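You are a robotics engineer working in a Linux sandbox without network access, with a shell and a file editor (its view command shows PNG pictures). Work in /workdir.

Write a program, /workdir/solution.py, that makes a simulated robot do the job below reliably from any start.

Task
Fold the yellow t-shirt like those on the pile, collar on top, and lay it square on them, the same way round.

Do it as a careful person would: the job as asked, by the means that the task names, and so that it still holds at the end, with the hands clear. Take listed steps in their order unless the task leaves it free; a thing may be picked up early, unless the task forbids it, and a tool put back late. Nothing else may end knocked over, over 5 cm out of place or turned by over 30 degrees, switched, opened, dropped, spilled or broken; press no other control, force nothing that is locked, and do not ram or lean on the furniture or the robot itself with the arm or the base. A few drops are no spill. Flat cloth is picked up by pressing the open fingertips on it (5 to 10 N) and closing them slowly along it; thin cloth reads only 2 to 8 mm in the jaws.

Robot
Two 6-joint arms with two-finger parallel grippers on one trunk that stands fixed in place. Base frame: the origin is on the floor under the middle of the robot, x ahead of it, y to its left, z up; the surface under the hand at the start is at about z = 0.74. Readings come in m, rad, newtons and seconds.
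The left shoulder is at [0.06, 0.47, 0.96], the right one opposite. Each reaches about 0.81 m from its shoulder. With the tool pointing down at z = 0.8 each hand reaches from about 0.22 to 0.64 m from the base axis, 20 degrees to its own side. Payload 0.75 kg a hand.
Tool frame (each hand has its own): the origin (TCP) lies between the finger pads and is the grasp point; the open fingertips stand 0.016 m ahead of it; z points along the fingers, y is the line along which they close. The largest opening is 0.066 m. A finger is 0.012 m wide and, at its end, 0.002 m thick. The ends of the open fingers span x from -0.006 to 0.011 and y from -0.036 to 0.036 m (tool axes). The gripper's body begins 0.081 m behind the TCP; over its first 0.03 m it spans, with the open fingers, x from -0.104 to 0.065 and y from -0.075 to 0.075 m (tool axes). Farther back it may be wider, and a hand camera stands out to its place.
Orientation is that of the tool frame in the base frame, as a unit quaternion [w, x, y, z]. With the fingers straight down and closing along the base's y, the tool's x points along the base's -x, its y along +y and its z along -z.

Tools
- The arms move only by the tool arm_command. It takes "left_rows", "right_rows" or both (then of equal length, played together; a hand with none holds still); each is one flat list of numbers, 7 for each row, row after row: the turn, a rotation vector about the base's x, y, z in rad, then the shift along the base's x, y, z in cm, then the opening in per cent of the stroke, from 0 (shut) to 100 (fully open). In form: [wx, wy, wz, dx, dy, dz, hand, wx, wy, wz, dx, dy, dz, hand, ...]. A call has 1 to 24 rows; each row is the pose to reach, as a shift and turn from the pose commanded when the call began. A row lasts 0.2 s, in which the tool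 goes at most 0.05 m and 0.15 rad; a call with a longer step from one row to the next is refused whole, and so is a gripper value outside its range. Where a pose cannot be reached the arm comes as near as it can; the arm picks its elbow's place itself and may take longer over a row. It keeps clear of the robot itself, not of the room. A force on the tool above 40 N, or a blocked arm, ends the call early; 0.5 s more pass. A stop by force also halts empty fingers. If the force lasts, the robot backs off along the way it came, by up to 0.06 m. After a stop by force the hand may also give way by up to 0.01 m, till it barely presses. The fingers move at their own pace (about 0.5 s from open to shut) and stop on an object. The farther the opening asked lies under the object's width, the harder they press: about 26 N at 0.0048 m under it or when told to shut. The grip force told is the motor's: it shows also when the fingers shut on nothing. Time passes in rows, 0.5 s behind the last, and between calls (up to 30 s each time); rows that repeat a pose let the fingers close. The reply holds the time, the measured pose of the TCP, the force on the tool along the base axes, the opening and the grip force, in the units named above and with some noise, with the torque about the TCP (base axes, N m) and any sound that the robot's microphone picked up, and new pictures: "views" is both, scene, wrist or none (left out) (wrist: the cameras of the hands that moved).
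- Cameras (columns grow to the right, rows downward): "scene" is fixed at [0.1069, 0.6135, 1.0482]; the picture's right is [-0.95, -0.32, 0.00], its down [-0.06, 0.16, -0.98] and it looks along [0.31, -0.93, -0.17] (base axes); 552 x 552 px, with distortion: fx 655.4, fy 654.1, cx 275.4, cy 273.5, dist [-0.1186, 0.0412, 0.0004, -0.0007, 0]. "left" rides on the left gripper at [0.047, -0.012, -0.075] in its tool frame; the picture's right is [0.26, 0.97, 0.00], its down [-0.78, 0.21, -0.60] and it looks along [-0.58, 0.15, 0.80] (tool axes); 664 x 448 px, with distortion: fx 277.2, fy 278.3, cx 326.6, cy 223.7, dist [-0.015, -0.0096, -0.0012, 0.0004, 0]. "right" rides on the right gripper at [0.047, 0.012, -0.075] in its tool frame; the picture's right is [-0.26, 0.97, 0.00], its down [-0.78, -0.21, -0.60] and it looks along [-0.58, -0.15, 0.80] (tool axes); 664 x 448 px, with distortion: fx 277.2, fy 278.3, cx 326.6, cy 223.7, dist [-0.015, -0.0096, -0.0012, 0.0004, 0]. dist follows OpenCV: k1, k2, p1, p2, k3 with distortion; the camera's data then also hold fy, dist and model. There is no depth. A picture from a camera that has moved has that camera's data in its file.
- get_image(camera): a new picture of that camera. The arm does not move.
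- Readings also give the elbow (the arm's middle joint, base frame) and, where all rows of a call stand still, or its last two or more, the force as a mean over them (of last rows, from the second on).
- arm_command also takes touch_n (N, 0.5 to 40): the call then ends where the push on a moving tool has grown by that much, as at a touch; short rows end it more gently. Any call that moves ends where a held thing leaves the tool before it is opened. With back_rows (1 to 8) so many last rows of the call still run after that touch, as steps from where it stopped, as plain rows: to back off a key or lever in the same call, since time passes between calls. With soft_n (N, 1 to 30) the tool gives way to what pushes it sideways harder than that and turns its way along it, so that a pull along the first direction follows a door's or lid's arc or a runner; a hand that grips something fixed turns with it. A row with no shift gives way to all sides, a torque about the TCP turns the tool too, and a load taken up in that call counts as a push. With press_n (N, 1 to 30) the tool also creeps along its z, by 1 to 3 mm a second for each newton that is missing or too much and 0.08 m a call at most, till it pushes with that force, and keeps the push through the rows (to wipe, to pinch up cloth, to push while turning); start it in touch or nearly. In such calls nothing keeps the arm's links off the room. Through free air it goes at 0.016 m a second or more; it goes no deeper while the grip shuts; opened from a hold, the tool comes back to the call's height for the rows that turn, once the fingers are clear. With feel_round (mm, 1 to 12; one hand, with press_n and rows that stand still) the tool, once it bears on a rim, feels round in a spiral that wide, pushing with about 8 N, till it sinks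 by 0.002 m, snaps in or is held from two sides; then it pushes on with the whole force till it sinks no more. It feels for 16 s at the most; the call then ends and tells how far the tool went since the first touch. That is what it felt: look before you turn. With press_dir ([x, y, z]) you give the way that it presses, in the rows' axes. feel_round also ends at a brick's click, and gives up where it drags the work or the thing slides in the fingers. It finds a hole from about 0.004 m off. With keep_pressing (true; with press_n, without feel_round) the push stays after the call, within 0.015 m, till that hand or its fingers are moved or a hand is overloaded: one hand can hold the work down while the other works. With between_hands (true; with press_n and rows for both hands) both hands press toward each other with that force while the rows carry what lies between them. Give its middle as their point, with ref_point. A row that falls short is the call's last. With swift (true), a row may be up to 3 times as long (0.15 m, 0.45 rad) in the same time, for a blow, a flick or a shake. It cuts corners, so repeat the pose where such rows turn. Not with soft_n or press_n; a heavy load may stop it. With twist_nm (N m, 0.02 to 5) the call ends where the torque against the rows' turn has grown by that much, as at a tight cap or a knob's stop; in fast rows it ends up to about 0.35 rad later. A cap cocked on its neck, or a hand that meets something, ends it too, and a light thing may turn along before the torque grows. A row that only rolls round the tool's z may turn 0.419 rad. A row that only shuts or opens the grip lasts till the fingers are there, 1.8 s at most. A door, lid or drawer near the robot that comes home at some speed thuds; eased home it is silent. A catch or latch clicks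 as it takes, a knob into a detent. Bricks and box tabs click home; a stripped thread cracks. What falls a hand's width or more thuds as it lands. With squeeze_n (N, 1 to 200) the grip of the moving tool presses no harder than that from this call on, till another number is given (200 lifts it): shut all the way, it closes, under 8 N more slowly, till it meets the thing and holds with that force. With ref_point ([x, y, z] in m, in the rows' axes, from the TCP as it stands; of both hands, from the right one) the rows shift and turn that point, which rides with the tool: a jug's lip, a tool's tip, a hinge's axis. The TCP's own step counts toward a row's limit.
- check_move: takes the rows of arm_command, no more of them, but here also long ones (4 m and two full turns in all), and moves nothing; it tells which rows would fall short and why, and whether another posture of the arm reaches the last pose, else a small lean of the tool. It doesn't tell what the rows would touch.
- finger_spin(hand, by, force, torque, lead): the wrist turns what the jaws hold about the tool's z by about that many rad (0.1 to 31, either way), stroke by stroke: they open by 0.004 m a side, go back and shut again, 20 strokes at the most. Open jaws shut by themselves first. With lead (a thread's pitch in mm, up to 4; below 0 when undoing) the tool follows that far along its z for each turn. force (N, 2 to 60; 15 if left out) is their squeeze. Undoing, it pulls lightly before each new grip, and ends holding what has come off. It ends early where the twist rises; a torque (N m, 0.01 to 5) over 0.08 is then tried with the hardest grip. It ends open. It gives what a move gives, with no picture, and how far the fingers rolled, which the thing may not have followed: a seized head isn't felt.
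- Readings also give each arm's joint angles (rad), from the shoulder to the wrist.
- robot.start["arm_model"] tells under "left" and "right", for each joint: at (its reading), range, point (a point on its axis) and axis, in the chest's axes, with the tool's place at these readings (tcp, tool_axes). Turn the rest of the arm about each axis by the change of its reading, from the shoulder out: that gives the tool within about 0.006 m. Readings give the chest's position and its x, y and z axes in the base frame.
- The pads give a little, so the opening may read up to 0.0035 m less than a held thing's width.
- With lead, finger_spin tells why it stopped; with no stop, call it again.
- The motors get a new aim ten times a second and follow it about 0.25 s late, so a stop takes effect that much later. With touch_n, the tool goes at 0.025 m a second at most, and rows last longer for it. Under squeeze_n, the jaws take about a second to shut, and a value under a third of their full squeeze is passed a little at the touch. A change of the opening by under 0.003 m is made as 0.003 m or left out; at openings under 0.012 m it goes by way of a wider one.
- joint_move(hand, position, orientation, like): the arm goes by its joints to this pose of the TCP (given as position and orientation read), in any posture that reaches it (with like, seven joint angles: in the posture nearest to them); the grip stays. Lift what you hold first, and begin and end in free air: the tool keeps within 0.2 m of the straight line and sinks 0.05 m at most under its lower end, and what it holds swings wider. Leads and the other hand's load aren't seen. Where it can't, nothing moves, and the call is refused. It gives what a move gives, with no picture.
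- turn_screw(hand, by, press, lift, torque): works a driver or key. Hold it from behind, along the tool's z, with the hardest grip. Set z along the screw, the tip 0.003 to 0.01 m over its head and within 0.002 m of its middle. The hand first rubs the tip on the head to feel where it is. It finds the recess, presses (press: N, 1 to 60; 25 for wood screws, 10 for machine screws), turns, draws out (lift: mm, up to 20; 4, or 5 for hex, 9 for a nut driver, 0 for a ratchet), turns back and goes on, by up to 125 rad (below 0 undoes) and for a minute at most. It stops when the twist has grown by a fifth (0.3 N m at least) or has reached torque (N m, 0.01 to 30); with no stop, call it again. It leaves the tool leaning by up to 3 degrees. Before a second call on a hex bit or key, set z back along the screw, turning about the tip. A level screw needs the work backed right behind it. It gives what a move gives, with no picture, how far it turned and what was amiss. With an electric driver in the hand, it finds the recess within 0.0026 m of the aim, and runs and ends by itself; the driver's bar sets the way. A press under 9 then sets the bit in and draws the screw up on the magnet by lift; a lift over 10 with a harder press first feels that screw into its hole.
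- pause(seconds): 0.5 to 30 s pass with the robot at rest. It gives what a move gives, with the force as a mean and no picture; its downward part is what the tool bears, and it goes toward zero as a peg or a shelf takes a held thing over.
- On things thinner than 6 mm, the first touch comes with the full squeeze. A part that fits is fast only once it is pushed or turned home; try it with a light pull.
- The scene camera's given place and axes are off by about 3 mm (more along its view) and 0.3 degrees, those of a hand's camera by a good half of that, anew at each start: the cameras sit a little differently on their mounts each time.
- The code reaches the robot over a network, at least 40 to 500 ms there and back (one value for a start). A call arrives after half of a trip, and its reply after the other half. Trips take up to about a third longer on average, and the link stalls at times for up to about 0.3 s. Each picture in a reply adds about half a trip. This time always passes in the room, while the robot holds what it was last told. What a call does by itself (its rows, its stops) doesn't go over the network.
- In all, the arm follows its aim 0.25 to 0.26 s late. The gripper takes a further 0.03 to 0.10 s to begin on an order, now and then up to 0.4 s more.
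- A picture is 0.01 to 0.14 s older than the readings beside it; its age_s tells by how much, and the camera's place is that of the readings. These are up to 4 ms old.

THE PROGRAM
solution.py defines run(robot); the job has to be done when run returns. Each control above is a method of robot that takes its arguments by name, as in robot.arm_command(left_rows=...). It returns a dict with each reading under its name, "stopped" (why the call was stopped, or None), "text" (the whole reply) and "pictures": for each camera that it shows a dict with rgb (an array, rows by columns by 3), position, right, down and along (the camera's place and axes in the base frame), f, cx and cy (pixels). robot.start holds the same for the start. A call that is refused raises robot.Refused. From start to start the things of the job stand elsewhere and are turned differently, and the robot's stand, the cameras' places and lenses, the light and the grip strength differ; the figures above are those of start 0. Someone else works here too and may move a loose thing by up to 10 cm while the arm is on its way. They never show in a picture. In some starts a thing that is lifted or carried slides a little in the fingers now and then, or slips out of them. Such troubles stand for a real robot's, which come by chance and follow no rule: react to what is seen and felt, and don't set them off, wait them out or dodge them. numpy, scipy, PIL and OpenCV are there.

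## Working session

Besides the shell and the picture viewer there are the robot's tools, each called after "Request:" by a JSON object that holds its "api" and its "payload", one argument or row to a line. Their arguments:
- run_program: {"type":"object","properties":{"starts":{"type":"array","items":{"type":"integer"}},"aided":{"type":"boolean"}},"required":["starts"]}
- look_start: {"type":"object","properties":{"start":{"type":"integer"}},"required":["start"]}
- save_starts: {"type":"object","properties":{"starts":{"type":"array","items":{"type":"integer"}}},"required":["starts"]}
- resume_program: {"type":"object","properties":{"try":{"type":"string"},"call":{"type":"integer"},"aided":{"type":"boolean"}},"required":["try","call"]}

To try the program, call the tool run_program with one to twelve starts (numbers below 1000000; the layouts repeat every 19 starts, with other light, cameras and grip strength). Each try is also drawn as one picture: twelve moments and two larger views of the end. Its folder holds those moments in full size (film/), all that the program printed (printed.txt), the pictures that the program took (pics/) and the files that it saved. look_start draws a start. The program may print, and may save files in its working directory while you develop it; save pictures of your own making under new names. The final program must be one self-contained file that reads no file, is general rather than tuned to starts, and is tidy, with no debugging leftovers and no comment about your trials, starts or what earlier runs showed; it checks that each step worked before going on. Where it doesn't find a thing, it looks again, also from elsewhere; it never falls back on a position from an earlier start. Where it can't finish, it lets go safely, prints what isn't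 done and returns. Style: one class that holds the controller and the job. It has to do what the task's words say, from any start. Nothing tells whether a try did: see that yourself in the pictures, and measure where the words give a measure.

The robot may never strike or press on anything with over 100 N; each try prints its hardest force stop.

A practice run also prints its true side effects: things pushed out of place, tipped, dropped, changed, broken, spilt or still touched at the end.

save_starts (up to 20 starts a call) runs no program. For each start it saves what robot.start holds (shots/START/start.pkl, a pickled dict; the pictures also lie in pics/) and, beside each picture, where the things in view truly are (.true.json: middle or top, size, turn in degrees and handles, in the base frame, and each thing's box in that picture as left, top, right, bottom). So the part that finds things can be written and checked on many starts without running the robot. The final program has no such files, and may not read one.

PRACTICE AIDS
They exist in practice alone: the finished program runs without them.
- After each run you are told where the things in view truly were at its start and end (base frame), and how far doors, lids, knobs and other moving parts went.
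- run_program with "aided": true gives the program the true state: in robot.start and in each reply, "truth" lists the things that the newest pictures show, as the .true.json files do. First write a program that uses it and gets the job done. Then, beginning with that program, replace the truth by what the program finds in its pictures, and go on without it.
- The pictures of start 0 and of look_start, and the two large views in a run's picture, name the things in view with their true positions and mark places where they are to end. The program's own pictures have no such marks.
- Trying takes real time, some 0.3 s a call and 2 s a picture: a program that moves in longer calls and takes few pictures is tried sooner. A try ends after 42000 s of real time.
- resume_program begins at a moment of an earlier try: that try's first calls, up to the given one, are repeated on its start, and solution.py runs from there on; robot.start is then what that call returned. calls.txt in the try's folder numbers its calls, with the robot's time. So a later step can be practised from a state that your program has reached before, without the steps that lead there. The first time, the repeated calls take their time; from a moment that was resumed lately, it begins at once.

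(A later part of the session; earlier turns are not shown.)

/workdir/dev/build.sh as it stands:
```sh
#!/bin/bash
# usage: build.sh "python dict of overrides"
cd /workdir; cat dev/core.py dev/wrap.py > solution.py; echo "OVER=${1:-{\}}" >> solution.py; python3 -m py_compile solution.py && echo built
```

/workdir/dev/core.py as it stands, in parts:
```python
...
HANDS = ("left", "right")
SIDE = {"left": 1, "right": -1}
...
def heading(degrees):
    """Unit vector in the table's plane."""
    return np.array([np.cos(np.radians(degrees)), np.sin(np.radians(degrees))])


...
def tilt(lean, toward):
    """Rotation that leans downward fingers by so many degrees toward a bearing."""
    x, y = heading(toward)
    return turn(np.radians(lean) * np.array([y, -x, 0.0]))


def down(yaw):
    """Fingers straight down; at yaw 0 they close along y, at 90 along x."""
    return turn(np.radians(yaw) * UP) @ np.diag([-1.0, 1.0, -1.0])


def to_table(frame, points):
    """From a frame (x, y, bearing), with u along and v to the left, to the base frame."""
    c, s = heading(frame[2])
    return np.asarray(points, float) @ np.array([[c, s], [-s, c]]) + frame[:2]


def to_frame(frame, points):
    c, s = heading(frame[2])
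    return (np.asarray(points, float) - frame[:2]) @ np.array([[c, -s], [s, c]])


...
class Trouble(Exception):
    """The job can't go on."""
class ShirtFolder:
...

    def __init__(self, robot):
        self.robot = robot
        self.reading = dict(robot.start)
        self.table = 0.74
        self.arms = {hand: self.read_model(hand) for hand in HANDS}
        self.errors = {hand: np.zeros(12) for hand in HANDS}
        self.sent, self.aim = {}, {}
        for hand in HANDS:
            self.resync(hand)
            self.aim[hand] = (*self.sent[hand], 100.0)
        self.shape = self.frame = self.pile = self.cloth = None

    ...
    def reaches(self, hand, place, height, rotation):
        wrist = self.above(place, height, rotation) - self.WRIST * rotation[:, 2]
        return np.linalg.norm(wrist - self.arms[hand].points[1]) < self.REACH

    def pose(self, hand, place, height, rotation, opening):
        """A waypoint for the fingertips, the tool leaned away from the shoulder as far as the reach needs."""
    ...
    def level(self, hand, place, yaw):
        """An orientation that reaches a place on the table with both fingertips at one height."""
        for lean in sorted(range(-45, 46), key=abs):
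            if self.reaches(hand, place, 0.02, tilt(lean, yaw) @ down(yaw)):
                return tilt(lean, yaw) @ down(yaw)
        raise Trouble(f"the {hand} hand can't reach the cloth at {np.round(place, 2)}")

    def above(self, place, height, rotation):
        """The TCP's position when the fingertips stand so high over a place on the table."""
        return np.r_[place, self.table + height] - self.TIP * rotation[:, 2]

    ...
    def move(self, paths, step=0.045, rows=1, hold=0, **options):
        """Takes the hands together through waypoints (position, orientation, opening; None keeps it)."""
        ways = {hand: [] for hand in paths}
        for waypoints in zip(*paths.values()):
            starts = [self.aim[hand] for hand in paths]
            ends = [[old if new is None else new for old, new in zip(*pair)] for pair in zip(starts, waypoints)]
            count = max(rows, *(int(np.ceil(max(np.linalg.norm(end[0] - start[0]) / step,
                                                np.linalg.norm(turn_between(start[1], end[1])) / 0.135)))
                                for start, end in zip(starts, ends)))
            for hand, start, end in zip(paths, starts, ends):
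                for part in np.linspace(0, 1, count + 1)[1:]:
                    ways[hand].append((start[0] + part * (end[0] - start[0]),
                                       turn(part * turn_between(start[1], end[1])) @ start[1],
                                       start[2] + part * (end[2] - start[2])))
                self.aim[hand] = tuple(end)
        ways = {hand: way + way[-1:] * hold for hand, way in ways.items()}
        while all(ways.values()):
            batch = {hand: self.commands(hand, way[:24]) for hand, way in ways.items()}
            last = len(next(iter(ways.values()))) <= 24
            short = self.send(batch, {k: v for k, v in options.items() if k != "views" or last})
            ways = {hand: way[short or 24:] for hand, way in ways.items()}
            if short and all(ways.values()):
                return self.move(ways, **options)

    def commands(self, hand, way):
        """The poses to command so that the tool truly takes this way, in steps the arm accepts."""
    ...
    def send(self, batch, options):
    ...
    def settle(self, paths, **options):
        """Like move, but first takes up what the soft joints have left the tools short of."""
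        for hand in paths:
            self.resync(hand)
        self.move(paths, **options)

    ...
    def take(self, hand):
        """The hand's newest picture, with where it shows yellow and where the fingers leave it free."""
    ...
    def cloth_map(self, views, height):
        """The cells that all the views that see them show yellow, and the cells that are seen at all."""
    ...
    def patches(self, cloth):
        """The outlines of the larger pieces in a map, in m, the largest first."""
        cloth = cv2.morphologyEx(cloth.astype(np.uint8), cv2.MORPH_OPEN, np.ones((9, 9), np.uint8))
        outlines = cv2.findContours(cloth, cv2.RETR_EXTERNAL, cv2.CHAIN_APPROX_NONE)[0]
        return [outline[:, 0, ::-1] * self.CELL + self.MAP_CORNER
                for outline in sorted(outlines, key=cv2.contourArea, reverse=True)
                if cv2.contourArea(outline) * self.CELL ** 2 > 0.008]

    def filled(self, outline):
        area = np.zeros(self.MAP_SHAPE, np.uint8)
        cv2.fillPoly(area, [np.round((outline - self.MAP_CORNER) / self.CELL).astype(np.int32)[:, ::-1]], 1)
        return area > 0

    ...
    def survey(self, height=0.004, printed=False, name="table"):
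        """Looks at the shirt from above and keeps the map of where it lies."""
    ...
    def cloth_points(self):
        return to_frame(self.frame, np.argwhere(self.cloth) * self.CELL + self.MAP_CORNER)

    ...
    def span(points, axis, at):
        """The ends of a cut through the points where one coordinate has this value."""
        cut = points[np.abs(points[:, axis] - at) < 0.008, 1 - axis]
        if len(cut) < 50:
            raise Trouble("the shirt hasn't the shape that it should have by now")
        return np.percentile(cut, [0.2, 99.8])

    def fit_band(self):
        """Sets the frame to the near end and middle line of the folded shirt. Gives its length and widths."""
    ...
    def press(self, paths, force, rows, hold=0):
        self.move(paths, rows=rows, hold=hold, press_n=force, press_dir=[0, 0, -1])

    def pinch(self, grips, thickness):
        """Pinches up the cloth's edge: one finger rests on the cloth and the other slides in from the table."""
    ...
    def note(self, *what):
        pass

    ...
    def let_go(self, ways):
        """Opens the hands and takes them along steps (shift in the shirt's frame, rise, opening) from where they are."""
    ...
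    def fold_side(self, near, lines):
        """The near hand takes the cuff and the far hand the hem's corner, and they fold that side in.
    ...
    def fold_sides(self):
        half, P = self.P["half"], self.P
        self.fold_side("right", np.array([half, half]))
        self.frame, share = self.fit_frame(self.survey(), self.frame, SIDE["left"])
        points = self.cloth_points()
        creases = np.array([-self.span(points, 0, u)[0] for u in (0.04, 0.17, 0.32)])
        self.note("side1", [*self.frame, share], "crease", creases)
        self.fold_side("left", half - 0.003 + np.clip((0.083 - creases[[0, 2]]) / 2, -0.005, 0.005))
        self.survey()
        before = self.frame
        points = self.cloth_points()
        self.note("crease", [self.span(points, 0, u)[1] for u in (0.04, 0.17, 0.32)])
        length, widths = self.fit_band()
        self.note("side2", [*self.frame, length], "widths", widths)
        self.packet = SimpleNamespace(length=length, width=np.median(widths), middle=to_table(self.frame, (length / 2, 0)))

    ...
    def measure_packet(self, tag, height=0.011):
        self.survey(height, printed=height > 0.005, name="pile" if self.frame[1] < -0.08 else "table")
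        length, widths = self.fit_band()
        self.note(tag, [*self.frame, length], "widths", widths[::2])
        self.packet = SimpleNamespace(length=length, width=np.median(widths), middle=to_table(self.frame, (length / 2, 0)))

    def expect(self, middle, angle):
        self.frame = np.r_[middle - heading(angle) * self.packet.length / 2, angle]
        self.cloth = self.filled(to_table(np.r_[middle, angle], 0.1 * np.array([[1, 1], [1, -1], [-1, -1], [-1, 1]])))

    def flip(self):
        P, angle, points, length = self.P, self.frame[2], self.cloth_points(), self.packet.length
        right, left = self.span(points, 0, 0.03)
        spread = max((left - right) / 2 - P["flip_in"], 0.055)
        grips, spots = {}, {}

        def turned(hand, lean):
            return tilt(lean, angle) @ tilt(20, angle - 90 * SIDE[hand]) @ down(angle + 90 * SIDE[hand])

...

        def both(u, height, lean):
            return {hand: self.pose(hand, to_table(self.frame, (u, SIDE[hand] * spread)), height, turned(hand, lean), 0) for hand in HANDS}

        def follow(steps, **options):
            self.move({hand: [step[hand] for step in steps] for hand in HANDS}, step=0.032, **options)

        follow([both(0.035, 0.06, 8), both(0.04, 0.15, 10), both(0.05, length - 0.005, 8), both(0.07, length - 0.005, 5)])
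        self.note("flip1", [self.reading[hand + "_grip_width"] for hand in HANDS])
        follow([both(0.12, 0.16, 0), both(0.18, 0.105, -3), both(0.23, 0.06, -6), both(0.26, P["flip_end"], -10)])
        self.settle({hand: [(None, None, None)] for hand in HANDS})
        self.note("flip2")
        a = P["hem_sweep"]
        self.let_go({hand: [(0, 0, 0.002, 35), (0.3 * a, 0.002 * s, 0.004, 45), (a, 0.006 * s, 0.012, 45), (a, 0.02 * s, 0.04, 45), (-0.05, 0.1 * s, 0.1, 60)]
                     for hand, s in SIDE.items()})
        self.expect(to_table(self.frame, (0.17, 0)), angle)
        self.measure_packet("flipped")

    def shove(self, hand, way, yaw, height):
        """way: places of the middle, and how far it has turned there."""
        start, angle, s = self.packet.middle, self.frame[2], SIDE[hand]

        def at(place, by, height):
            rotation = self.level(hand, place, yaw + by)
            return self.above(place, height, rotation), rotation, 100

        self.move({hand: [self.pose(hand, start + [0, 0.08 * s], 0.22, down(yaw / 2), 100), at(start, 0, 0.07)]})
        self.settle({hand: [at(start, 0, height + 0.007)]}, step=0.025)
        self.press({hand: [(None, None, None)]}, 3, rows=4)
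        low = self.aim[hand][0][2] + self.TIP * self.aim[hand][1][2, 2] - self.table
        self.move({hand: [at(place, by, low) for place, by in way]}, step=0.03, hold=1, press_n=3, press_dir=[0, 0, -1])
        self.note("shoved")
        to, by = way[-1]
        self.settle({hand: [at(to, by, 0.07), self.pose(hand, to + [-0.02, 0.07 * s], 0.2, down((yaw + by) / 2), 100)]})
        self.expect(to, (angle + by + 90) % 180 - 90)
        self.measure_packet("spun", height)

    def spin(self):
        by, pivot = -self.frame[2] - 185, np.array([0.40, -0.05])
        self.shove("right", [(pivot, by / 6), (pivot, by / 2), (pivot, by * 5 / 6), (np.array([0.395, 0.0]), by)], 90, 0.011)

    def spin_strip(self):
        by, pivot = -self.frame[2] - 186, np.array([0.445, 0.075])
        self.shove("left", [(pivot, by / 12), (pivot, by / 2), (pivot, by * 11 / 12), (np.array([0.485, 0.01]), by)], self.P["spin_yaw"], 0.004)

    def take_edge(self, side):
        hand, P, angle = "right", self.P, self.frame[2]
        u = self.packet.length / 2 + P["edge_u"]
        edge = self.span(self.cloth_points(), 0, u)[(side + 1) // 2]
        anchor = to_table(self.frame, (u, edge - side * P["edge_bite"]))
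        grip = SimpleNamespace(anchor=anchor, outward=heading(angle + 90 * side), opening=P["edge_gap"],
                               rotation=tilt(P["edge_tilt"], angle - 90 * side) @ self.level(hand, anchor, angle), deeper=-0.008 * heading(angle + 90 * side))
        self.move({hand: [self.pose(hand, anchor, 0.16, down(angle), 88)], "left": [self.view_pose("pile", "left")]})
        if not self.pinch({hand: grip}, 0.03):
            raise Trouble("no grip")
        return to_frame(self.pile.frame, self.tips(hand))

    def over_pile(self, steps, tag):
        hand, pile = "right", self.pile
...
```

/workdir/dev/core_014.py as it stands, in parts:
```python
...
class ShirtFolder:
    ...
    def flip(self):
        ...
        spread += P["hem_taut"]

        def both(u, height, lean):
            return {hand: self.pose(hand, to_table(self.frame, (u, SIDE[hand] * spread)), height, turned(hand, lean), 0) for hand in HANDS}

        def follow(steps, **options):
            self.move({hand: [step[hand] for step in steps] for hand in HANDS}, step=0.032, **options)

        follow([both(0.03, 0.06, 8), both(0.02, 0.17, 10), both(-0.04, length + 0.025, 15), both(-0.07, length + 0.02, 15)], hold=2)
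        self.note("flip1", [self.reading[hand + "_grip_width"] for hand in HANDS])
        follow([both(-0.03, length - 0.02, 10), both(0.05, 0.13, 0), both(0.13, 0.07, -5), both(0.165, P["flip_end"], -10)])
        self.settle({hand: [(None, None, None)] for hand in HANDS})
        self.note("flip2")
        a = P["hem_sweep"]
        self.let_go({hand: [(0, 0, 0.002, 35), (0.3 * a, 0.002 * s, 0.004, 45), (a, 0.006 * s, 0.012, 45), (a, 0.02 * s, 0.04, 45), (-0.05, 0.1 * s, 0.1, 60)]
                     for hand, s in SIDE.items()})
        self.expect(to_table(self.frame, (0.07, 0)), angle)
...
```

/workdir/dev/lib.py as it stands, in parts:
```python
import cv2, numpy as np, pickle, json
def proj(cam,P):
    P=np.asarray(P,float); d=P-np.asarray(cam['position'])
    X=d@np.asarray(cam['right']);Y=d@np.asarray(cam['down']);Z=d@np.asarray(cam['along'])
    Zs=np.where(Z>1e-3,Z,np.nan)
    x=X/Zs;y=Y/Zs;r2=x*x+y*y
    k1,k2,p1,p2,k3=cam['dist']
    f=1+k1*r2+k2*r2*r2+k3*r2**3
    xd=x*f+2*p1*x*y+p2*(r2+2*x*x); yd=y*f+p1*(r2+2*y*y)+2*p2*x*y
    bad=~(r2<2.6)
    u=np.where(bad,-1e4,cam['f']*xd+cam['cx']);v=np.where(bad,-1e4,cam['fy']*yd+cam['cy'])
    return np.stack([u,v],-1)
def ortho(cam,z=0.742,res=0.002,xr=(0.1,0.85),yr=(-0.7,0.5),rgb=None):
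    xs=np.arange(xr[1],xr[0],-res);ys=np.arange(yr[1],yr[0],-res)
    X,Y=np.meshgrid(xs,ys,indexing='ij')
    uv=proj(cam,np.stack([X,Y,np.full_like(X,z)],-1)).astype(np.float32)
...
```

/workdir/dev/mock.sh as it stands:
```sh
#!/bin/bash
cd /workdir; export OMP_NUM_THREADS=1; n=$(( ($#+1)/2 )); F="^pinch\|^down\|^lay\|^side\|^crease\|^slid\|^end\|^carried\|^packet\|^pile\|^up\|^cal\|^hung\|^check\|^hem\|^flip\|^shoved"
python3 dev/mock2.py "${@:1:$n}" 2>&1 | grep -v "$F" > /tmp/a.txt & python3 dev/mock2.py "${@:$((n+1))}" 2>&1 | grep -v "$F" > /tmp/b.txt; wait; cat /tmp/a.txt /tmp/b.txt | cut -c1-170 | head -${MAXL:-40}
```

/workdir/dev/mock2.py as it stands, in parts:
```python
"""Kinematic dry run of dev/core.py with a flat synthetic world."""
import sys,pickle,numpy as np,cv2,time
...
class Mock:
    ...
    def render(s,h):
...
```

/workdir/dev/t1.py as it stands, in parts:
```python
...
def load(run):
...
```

View /workdir/dev/s.png

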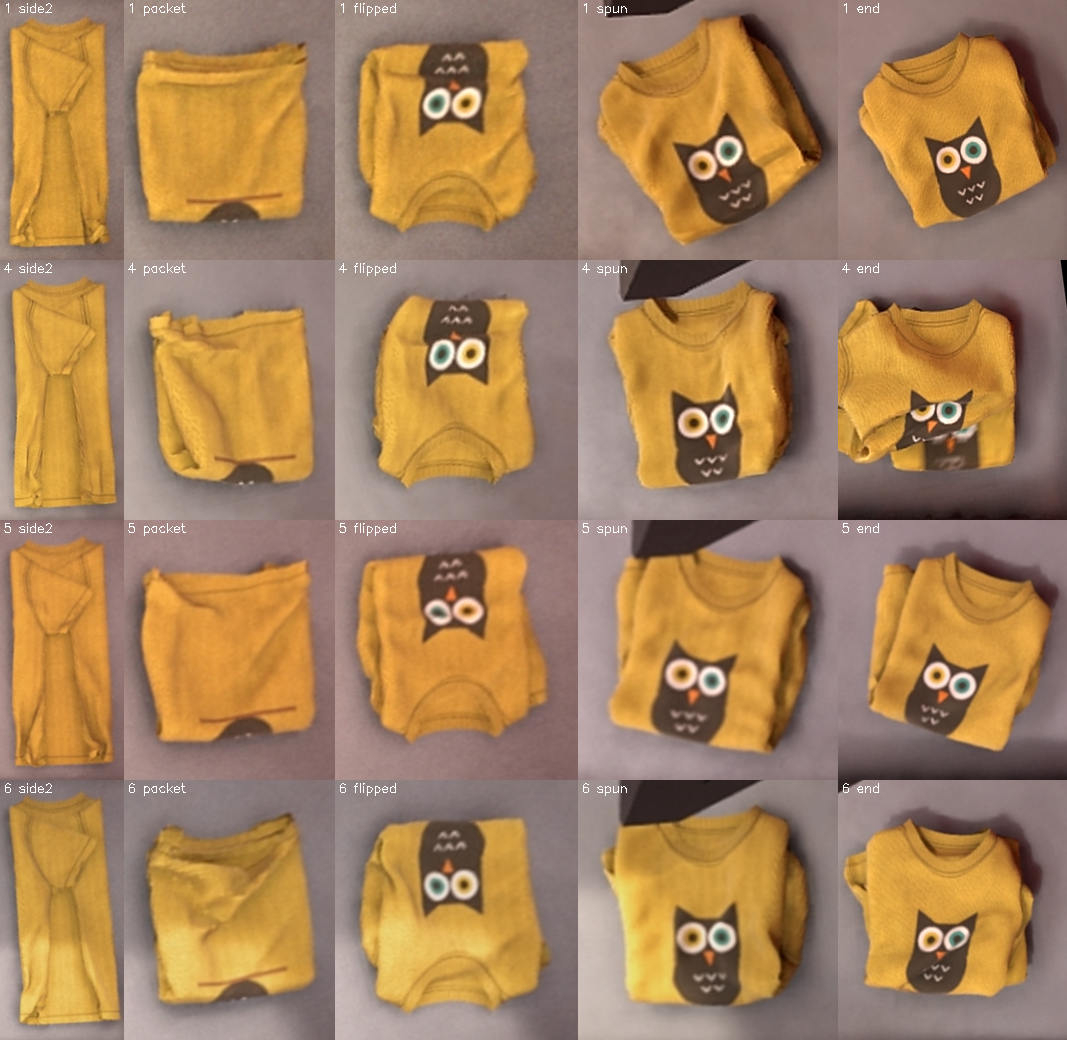

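```bash
cd /workdir; export OMP_NUM_THREADS=1; for f in runs/*/solution.py; do echo $f $(grep -o "def [a-z_]*" $f | tail -22 | cut -c5- | tr '\n' ' ' | md5sum | cut -c1-4); done | awk '{split($1,a,"/"); k=substr(a[2],1,3); if(!(k in s)){s[k]=1; print $1}}' | while read f; do echo -n "$f: "; grep -o "def \(fold\|flip\|spin\|lay\|hang\|roll\|drag\|collar\)[a-z_]*" $f | cut -c5- | tr '\n' ' '; echo; done; python3 dev/cal_view.py '015_*' 220 side2:left:.56,.74,-.13,.11 /4; cat runs/015_start*/notes.txt | grep side2; python3 - <<'E'
import pickle
L=pickle.load(open('/workdir/runs/015_start1/log.pkl','rb')); print(L[0][1]['arm_model']['left']['range']); print(L[-1][2]['shape'].round(3))
E
```

```text
runs/002_start7/solution.py: 
runs/003_start1/solution.py: 
runs/004_start1/solution.py: 
runs/005_start0/solution.py: 
runs/006_start1/solution.py: 
runs/007_start1/solution.py: foldedge 
runs/008_start9/solution.py: 
runs/009_start7/solution.py: 
runs/010_start0/solution.py: 
runs/011_start1/solution.py: fold_side fold_sides fold_hem lay_on_pile 
runs/012_start1/solution.py: fold_side fold_sides fold_hem lay_on_pile 
runs/013_start0/solution.py: fold_side fold_sides fold_hem lay_on_pile 
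runs/014_start0/solution.py: fold_side fold_sides fold_hem flip spin drag roll hang lay_on_pile 
runs/015_start0/solution.py: fold_side fold_sides fold_hem flip spin spin_strip drag 
side2 t=82 [0.268,-0.025,3.007,0.426] widths [0.163,0.163,0.165,0.165,0.164,0.164,0.166]
side2 t=80 [0.268,-0.008,0.288,0.427] widths [0.176,0.174,0.175,0.174,0.17,0.171,0.172]
side2 t=80 [0.272,-0.022,2.936,0.427] widths [0.182,0.174,0.171,0.171,0.166,0.169,0.172]
side2 t=74 [0.274,-0.022,2.922,0.42] widths [0.173,0.173,0.165,0.158,0.159,0.157,0.17]
side2 t=79 [0.269,-0.009,1.279,0.427] widths [0.172,0.173,0.171,0.168,0.165,0.164,0.165]
side2 t=70 [0.269,-0.005,-0.281,0.429] widths [0.173,0.173,0.171,0.171,0.169,0.171,0.172]
side2 t=76 [0.278,-0.025,2.515,0.421] widths [0.16,0.161,0.16,0.162,0.16,0.161,0.162]
side2 t=82 [0.272,-0.02,2.979,0.428] widths [0.171,0.168,0.168,0.167,0.166,0.167,0.164]
side2 t=82 [0.268,-0.024,2.895,0.424] widths [0.183,0.178,0.175,0.169,0.166,0.168,0.169]
side2 t=79 [0.277,-0.03,4.428,0.424] widths [0.178,0.174,0.171,0.165,0.164,0.164,0.164]
side2 t=68 [0.27,-0.022,2.247,0.427] widths [0.174,0.165,0.166,0.168,0.165,0.168,0.167]
side2 t=69 [0.268,-0.032,4.66,0.426] widths [0.169,0.17,0.169,0.166,0.166,0.167,0.17]
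[[-3.05433, 3.05433], [-1.81514, 1.22173], [0.0, 0.0], [0.03491, 3.10669], [-3.05433, 3.05433], [-1.8326, 2.19911], [-3.05433, 3.05433]]
[[0.    0.166]
 [0.264 0.167]
 [0.25  0.205]
 [0.343 0.263]
 [0.394 0.178]
 [0.449 0.05 ]
 [0.437 0.023]]
```

View /workdir/dev/s.png

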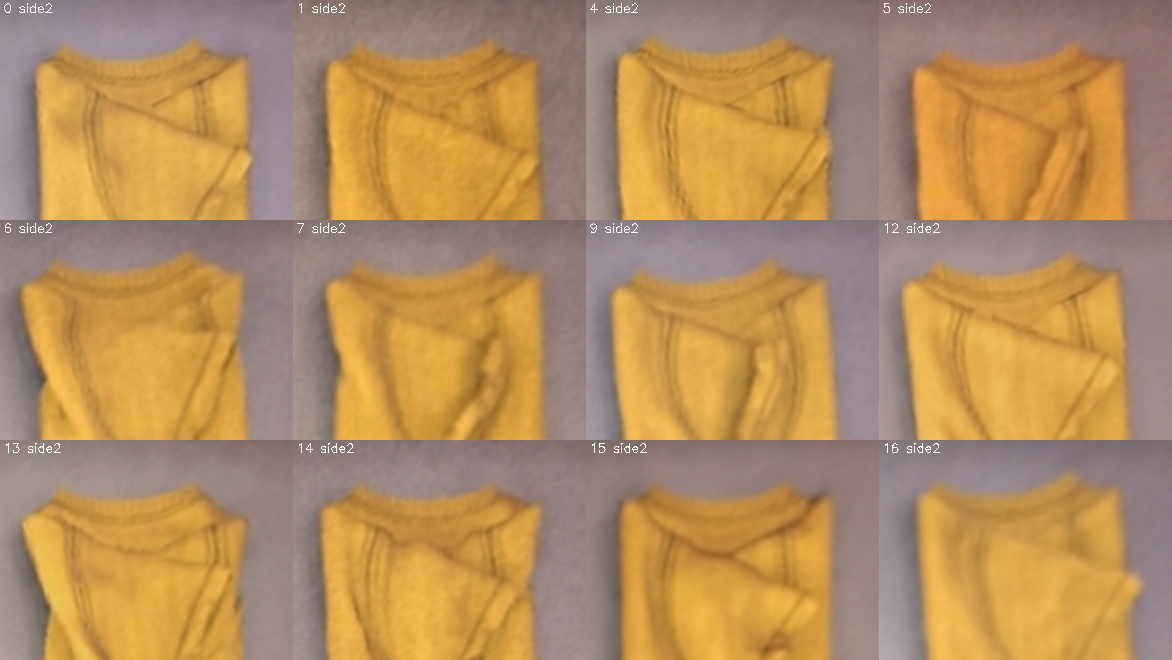

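```bash
cd /workdir; cp dev/core.py dev/core_015.py; python3 - <<'E'
import re
s=open('dev/core.py').read()
o=open('dev/core_014.py').read()
# move(): no recursion
s=s.replace('''                self.aim[hand] = tuple(end)
        ways = {hand: way + way[-1:] * hold for hand, way in ways.items()}
        while all(ways.values()):
            batch = {hand: self.commands(hand, way[:24]) for hand, way in ways.items()}
            last = len(next(iter(ways.values()))) <= 24
            short = self.send(batch, {k: v for k, v in options.items() if k != "views" or last})
            ways = {hand: way[short or 24:] for hand, way in ways.items()}
            if short and all(ways.values()):
                return self.move(ways, **options)
''','''                self.aim[hand] = tuple(end)
        ways = {hand: way + way[-1:] * hold for hand, way in ways.items()}
        while all(ways.values()):
            batch = {hand: self.commands(hand, way[:24]) for hand, way in ways.items()}
            last = len(next(iter(ways.values()))) <= 24
            self.aim.update({hand: way[:24][-1] for hand, way in ways.items()})
            short = self.send(batch, {k: v for k, v in options.items() if k != "views" or last})
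            ways = {hand: way[short or 24:] for hand, way in ways.items()}
''')
a=s.index('    def flip(self):'); b=s.index('    def shove(')
oa=o.index('    def flip(self):'); ob=o.index('    def shove(')
flip=o[oa:ob].replace('both(-0.07, length + 0.02, 15)], hold=2)','both(-0.06, length + 0.02, 15)])')
flip=flip.replace('''        self.note("flip1", [self.reading[hand + "_grip_width"] for hand in HANDS])\n''','''        self.note("flip1", [self.reading[hand + "_grip_width"] for hand in HANDS], pic=False)\n''')
s=s[:a]+flip+s[b:]
a=s.index('    def shove('); b=s.index('    def take_edge(')
s=s[:a]+'''    def shove(self, hand, way, yaw, height):
        """Slides the cloth with the open fingertips. way: places, and how far the cloth has turned there."""
        s = SIDE[hand]

        def at(place, by, height):
            rotation = self.level(hand, place, yaw + by)
            return self.above(place, height, rotation), rotation, 100

        self.move({hand: [self.pose(hand, way[0][0] + [0, 0.08 * s], 0.22, down(yaw / 2), 100), at(*way[0], 0.07)]})
        self.settle({hand: [at(*way[0], height + 0.007)]}, step=0.025)
        self.press({hand: [(None, None, None)]}, 3, rows=4)
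        low = self.aim[hand][0][2] + self.TIP * self.aim[hand][1][2, 2] - self.table
        self.move({hand: [at(place, by, low) for place, by in way[1:]]}, step=0.03, hold=1, press_n=3, press_dir=[0, 0, -1])
        self.note("shoved")
        to, by = way[-1]
        self.settle({hand: [at(to, by, 0.07), self.pose(hand, to + [-0.02, 0.07 * s], 0.2, down((yaw + by) / 2), 100)]})

    def spin(self):
        by, pivot = self.pile.frame[2] - self.frame[2] - 185, np.array([0.41, -0.06])
        stage = to_table(self.pile.frame, (0, self.P["stage"]))
        self.shove("right", [(self.packet.middle, 0), (pivot, by / 6), (pivot, by / 2), (pivot, by * 5 / 6), (stage, by)], -by / 2, 0.011)
        self.expect(stage, self.pile.frame[2])
        self.measure_packet("spun")

    def draw_back(self):
        """Draws the strip toward the robot till the hands reach its shoulders."""
        start = to_table(self.frame, (0.12, 0))
        end = np.array([self.P["collar_x"] - self.packet.length + 0.12 - 0.005, start[1] / 3])
        self.shove("right", [(start, 0), (end, -self.frame[2] / 2)], self.frame[2], 0.004)
        self.survey()
        length, widths = self.fit_band()
        self.note("back", [*self.frame, length], "widths", widths)
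        self.packet = SimpleNamespace(length=length, width=np.median(widths), middle=to_table(self.frame, (length / 2, 0)))

    def fold_collar(self):
        """Both hands take the shoulders, lift them, which draws the hem outward, and lay them on the hem."""
        P, angle, points = self.P, self.frame[2], self.cloth_points()
        right, left = self.span(points, 0, self.packet.length - 0.035)
        spread, grips, spots = (left - right) / 2 - P["sh_in"], {}, {}

        def turned(hand, slant, aside, inward):
            outward = angle + SIDE[hand] * slant
            return tilt(inward, outward + 180) @ tilt(aside, outward - 90 * SIDE[hand]) @ down(outward + 90 * SIDE[hand] * P["sh_cam"])

        for hand, s in SIDE.items():
            v = (left + right) / 2 + s * spread
            spots[hand] = np.array([self.span(points, 1, v + 0.01 * s)[1] - P["sh_bite"], v])
            anchor, outward = to_table(self.frame, spots[hand]), heading(angle + s * P["sh_dir"])
            aside = next((lean for lean in range(28, 46) if self.reaches(hand, anchor + 0.02 * outward, 0.02, turned(hand, P["sh_dir"], lean, P["sh_tilt"]))), 46)
            grips[hand] = SimpleNamespace(anchor=anchor, outward=outward, opening=P["sh_gap"], aside=aside,
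                                          rotation=turned(hand, P["sh_dir"], aside, P["sh_tilt"]), deeper=-0.007 * outward)
        self.note("aside", [grip.aside for grip in grips.values()], list(spots.values()), pic=False)
        self.move({hand: [self.pose(hand, to_table(self.frame, spots[hand] + [-0.06, 0.07 * SIDE[hand]]), 0.15, grip.rotation, 66)]
                   for hand, grip in grips.items()})
        if not self.pinch(grips, 0.01):
            raise Trouble("no grip")
        spread += P["sh_taut"]
        start = np.mean([spot[0] for spot in spots.values()])

        def both(u, v, height, slant, lean):
            return {hand: self.pose(hand, to_table(self.frame, (u, v + SIDE[hand] * spread)), height, turned(hand, slant, 30, -lean), 0) for hand in HANDS}

        def follow(steps, **options):
            self.move({hand: [step[hand] for step in steps] for hand in HANDS}, step=0.032, **options)

        follow([both(start - 0.01, 0, 0.05, P["sh_dir"], 0), both(start - P["sh_back"], 0, P["sh_lift"], 0, 10)], hold=1, views="wrist")
        cloth = self.cloth_map([self.take(hand) for hand in HANDS], 0.004)[0]
        points = to_frame(self.frame, np.argwhere(self.filled(self.patches(cloth)[0])) * self.CELL + self.MAP_CORNER)
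        hem = np.median([self.span(points, 1, v)[0] for v in (-0.05, -0.025, 0, 0.025, 0.05)])
        middle = self.span(points, 0, hem + 0.03).mean()
        self.note("hung", [hem, middle], [self.reading[hand + "_grip_width"] for hand in HANDS])
        fold, end = hem + self.packet.length / 2 - 0.01, hem + P["sh_bite"] + P["sh_over"]
        follow([both(fold + (end - fold) * np.sin(part * np.pi / 2), middle * (1 + part) / 2,
                     P["sh_end"] * part + P["sh_top"] * np.cos(part * np.pi / 2), -P["sh_mirror"] * part, 10)
                for part in np.linspace(0, 1, 6)])
        self.settle({hand: [(None, None, None)] for hand in HANDS})
        self.note("laid", [self.reading[hand + "_grip_width"] for hand in HANDS])
        a, b = P["sh_sweep"] * heading(P["sh_mirror"])
        self.let_go({hand: [(0, 0, 0.002, 35), (-0.3 * a, 0.3 * b * s, 0.004, 45), (-a, b * s, 0.012, 45), (-a, (b + 0.012) * s, 0.04, 45), (0.04, 0.1 * s, 0.1, 60)]
                     for hand, s in SIDE.items()})
        self.measure_packet("packet")

'''+s[b:]
s=s.replace('''        half, P = self.P["half"], self.P
        self.fold_side("right", np.array([half, half]))''','''        half, P = np.array(self.P["half"]), self.P
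        self.fold_side("right", half)''')
s=s.replace('''half - 0.003 + np.clip((0.083 - creases[[0, 2]]) / 2, -0.005, 0.005))''','''half - 0.003 + np.clip((half - 0.013 - creases[[0, 2]]) / 2, -0.005, 0.005))''')
a=s.index('             steps=('); b=s.index('    def __init__')
s=s[:a]+'''             steps=("draw_back", "fold_collar", "spin", "drag"), half=(0.098, 0.102), hem_top=0.175, flip_bite=0.024, flip_gap=70, flip_in=0.022, flip_end=0.035,
             edge_bite=0.042, edge_gap=94, edge_tilt=10, edge_u=-0.004, drag_high=0.075, drag_end=0.025, drag_in=0.008, drag_sweep=0.015, stage=0.255,
             collar_x=0.635, sh_in=0.022, sh_bite=0.026, sh_dir=30, sh_cam=1, sh_tilt=5, sh_gap=66, sh_taut=0.004, sh_back=0.025, sh_lift=0.24,
             sh_over=0.0, sh_end=0.035, sh_top=0.175, sh_mirror=30, sh_sweep=0.015)

'''+s[b:]
open('dev/core.py','w').write(s)
E
cat dev/mock2.py
```

```text
"""Kinematic dry run of dev/core.py with a flat synthetic world."""
import sys,pickle,numpy as np,cv2,time
sys.path.insert(0,'/workdir/dev')
from kin import ik,fk,Rot
import core
from core import *
exec(open('/workdir/dev/base.py').read().split('PILES=')[1].split('\n')[0].join(['PILES=','']))
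SHAPE=pickle.load(open('/tmp/cal_5.pkl','rb'))[3]
class Mock:
    class Refused(Exception): pass
    def __init__(s,k):
        s.start=pickle.load(open(f'/workdir/shots/{k}/start.pkl','rb')); s.t=0; s.k=k; s.n=0
        s.st={h:[np.array(s.start[h+'_position']),Rot.from_quat(np.roll(s.start[h+'_orientation'],-1)).as_matrix(),np.array(s.start[h+'_joint angles']),.066] for h in HANDS}
        s.mount={}
        for h in HANDS:
            c=s.start['pictures'][h]; p,R=s.st[h][:2]; s.mount[h]=(R.T@(c['position']-p),np.array([c[a] for a in('right','down','along')])@R)
        s.poly=to_table(np.array([.196,-.0223,0]),ShirtFolder.outline(SHAPE)); s.pile=np.array(PILES[k],float); s.top=.775
        s.start['pictures'].update({h:s.render(h) for h in HANDS}); s.minq=9
    def render(s,h):
        c=dict(s.start['pictures'][h]); p,R=s.st[h][:2]; pos=p+R@s.mount[h][0]; ax=s.mount[h][1]@R.T
        c.update(position=pos,right=ax[0],down=ax[1],along=ax[2],dist=np.zeros(5)); im=np.full((448*2,664*2,3),110,np.uint8)
        K=np.array([[2*c['f'],0,2*c['cx']+.5],[0,2*c['fy'],2*c['cy']+.5],[0,0,1]])
        def draw(poly,z,col):
            q=np.vstack([np.linspace(a,b,40) for a,b in zip(poly,np.roll(poly,-1,0))]); q=(np.c_[q,np.full(len(q),z)]-pos)@ax.T; q=q[q[:,2]>.02]
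            if len(q)>2: u=q@K.T; cv2.fillPoly(im,[np.clip(u[:,:2]/u[:,2:]*8,-1e6,1e6).astype(np.int32)],col,shift=3)
        if s.poly is not None: draw(s.poly,.742,(200,150,40))
        o=np.array([[-.112,.09],[.095,.09],[.115,.05],[.108,0],[.115,-.05],[.095,-.09],[-.112,-.09]])
        draw(to_table(s.pile,o),s.top-.008,(200,150,40)); draw(to_table(s.pile,[[-.112,.04],[-.02,.04],[-.02,-.04],[-.112,-.04]]),s.top,(60,45,40))
        c['rgb']=cv2.resize(im,(664,448),interpolation=cv2.INTER_AREA); return c
    def arm_command(s,views=None,press_n=None,**kw):
        s.n+=1; moved=[]
        for h in HANDS:
            rows=kw.get(h+'_rows')
            if rows is None: continue
            moved.append(h); rows=np.array(rows).reshape(-1,7); assert len(rows)<=24; p0,R0,q,w=s.st[h]; pp,RR=p0,R0; n=len(rows)
            for i,r in enumerate(rows):
                p=p0+r[3:6]/100; R=Rot.from_rotvec(r[:3]).as_matrix()@R0
                assert np.linalg.norm(p-pp)<=.0501 and Rot.from_matrix(R@RR.T).magnitude()<=.1501
                pp,RR=p,R; q1,e=ik(h,p,R,q)
                if e>1e-3 or abs(q1-q).max()>.45: print('  call',s.n,h,'row',i,'err %.3f'%e,'jump %.2f'%abs(q1-q).max(),p.round(3),q1.round(2))
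                q=q1
            if press_n: p=p.copy(); p[2]=min(p[2],.758); q,e=ik(h,p,R,q)
            s.st[h]=[p,R,q,max(r[6]*.00066,.002)]
        s.t+=n*.2+.5
        out=dict(s.start); out.update(time=s.t,text='time',stopped=None,pictures={h:s.render(h) for h in moved} if views else {})
        for h in s.st:
            out[h+'_position']=s.st[h][0].tolist(); out[h+'_orientation']=np.roll(Rot.from_matrix(s.st[h][1]).as_quat(),1).tolist(); out[h+'_joint angles']=s.st[h][2].tolist(); out[h+'_grip_width']=s.st[h][3]
        return out
    def get_image(s,camera):
        out={k:v for k,v in s.start.items() if k=='time'}; out.update(time=s.t,pictures={camera:s.render(camera)}); return out
class D(ShirtFolder):
    stage=0
    def note(s,tag,*w,**k): print(tag,'t=%.0f'%s.robot.t,'call',s.robot.n,*[x if isinstance(x,str) else np.round(np.array(x,float),3).tolist() for x in w])
    def cloth_map(s,views,h):
        if s.stage==3 and s.reading['left_grip_width']<.01 and not hasattr(s,'shift'):
            s.shift=.16 if s.P['hem_lift']>.2 else .07; s.robot.poly=s.robot.poly-[s.shift,0]; s.reading['pictures']={h:s.robot.render(h) for h in HANDS}; views=[s.take(h) for h in HANDS]
        return super().cloth_map(views,h)
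    def expect(s,m,a):
        super().expect(m,a); s.robot.poly=to_table(np.r_[m,a],np.array([[1,1],[1,-1],[-1,-1],[-1,1]])*[s.packet.length/2,.092])
    def let_go(s,*a,**k):
        s.stage+=1; W=np.array([s.P['place'],0,0]); r=s.robot; o=s.outline(SHAPE)
        if s.stage==1: r.poly=to_table(W,o)
        if s.stage==2: r.poly=to_table(W,np.c_[o[:,0],np.maximum(o[:,1],-.092)])
        if s.stage==3: r.poly=to_table(W,np.c_[o[:,0],np.clip(o[:,1],-.092,.092)])
        if s.stage==4: r.poly=np.c_[np.maximum(r.poly[:,0],r.poly[:,0].max()-.22),r.poly[:,1]]
        return super().let_go(*a,**k)
if __name__=='__main__':
    cv2.setNumThreads(1)
    for k in sys.argv[1:]:
        m=Mock(int(k)); t=time.process_time(); d=D(m); ns={}; exec(open('/workdir/solution.py').read().split('\n')[-2],ns); d.P={**d.P,**ns['OVER'].get('all',{}),**ns['OVER'].get(int(k),{})}; d.run(); print('start',k,'time %.1f cpu %.0f'%(m.t,time.process_time()-t))
```

```bash
cd /workdir; python3 - <<'E'
s=open('dev/mock2.py').read()
a=s.index('    def cloth_map(s,views,h):'); b=s.index('    def expect(')
s=s[:a]+'''    now=''
    def fold_hem(s): s.now='hem'; super().fold_hem(); s.now=''
    def fold_collar(s): s.now='collar'; super().fold_collar(); s.now=''
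    def shove(s,hand,way,*a): s.robot.poly=s.robot.poly+way[-1][0]-way[0][0]; return super().shove(hand,way,*a)
    def cloth_map(s,views,h):
        if s.now and s.stage==3 and s.reading['left_grip_width']<.01 and not hasattr(s,'shift'):
            s.shift=.125 if s.now=='hem' else -.09; s.robot.poly=s.robot.poly-[s.shift,0]; s.reading['pictures']={h:s.robot.render(h) for h in HANDS}; views=[s.take(h) for h in HANDS]
        return super().cloth_map(views,h)
'''+s[b:]
s=s.replace("if s.stage==4: r.poly=np.c_[np.maximum(r.poly[:,0],r.poly[:,0].max()-.22),r.poly[:,1]]","if s.stage==4: r.poly=np.c_[np.maximum(r.poly[:,0],r.poly[:,0].max()-.22) if s.now=='hem' else np.minimum(r.poly[:,0],r.poly[:,0].min()+.22),r.poly[:,1]]")
open('dev/mock2.py','w').write(s)
E
sed -i 's/\\|^shoved"/\\|^shoved\\|^laid\\|^back\\|^spun"/' dev/mock.sh
Y="dict(steps=('fold_hem','flip','spin','drag'),half=(.088,.096),hem_over=-.01)"
dev/build.sh "{1:{},12:dict(sh_cam=-1,collar_x=.66),5:$Y,9:dict(sh_dir=40,sh_mirror=40)}"; ls /tmp/cal_5.pkl; time dev/mock.sh 1 12 5 9
```

```text
built
/tmp/cal_5.pkl
aside t=66 call 33 [32.0, 31.0] [[0.391, 0.064], [0.389, -0.064]]
start 1 time 124.5 cpu 11
aside t=66 call 33 [39.0, 40.0] [[0.387, 0.064], [0.389, -0.064]]
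Traceback (most recent call last):
  File "/workdir/dev/mock2.py", line 74, in <module>
    m=Mock(int(k)); t=time.process_time(); d=D(m); ns={}; exec(open('/workdir/solution.py').read().split('\n')[-2],ns); d.P={**d.P,**ns['OVER'].get('all',{}),**ns['OVER']
                                                                                                                                                                          
  File "/workdir/dev/core.py", line 886, in run
    getattr(self, step)()
    ~~~~~~~~~~~~~~~~~~~^^
  File "/workdir/dev/mock2.py", line 56, in fold_collar
    def fold_collar(s): s.now='collar'; super().fold_collar(); s.now=''
                                        ~~~~~~~~~~~~~~~~~~~^^
  File "/workdir/dev/core.py", line 832, in fold_collar
    hem = np.median([self.span(points, 1, v)[0] for v in (-0.05, -0.025, 0, 0.025, 0.05)])
                     ~~~~~~~~~^^^^^^^^^^^^^^
  File "/workdir/dev/core.py", line 460, in span
    raise Trouble("the shirt hasn't the shape that it should have by now")
core.Trouble: the shirt hasn't the shape that it should have by now
start 5 time 135.3 cpu 12
aside t=66 call 33 [28.0, 28.0] [[0.388, 0.064], [0.387, -0.065]]
start 9 time 124.5 cpu 11
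real	0m23.266s
user	0m43.248s
sys	0m0.349s
```

```bash
cd /workdir; Y="steps=('fold_hem','flip','spin','drag'),half=(.088,.096),hem_over=-.01"
dev/build.sh "{1:{},4:dict(sh_dir=40,sh_mirror=40,corner_sweep=.026),6:dict(sh_dir=20,sh_mirror=20,collar_x=.622,corner_turn=90),7:dict(sh_mirror=10,edge_bite=.047,edge_gap=100),12:dict(sh_lift=.215,sh_top=.15,sh_back=.02,corner_turn=55),14:dict(sh_bite=.032,sh_gap=74,corner_end=.03),15:dict(sh_bite=.021,sh_gap=60,corner_over=.004),0:dict(corner_over=-.01,drag_high=.062,sh_over=-.01),13:dict(corner_u=.022,corner_v=.017,corner_gap=52,sh_in=.028,edge_bite=.037,edge_gap=88),5:dict($Y),9:dict($Y,edge_bite=.047,edge_gap=100),16:dict($Y,flip_in=.017)}"; dev/mock.sh 4 6 7 12 0 16
```

```text
built
aside t=66 call 33 [28.0, 28.0] [[0.388, 0.064], [0.387, -0.064]]
start 4 time 124.3 cpu 11
aside t=68 call 33 [32.0, 33.0] [[0.387, 0.065], [0.389, -0.064]]
start 6 time 125.9 cpu 11
aside t=66 call 33 [32.0, 31.0] [[0.391, 0.064], [0.388, -0.064]]
start 7 time 123.9 cpu 11
aside t=66 call 33 [31.0, 31.0] [[0.389, 0.064], [0.387, -0.065]]
start 12 time 124.7 cpu 11
aside t=66 call 33 [31.0, 32.0] [[0.387, 0.063], [0.389, -0.063]]
start 0 time 123.7 cpu 11
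start 16 time 135.5 cpu 12
```

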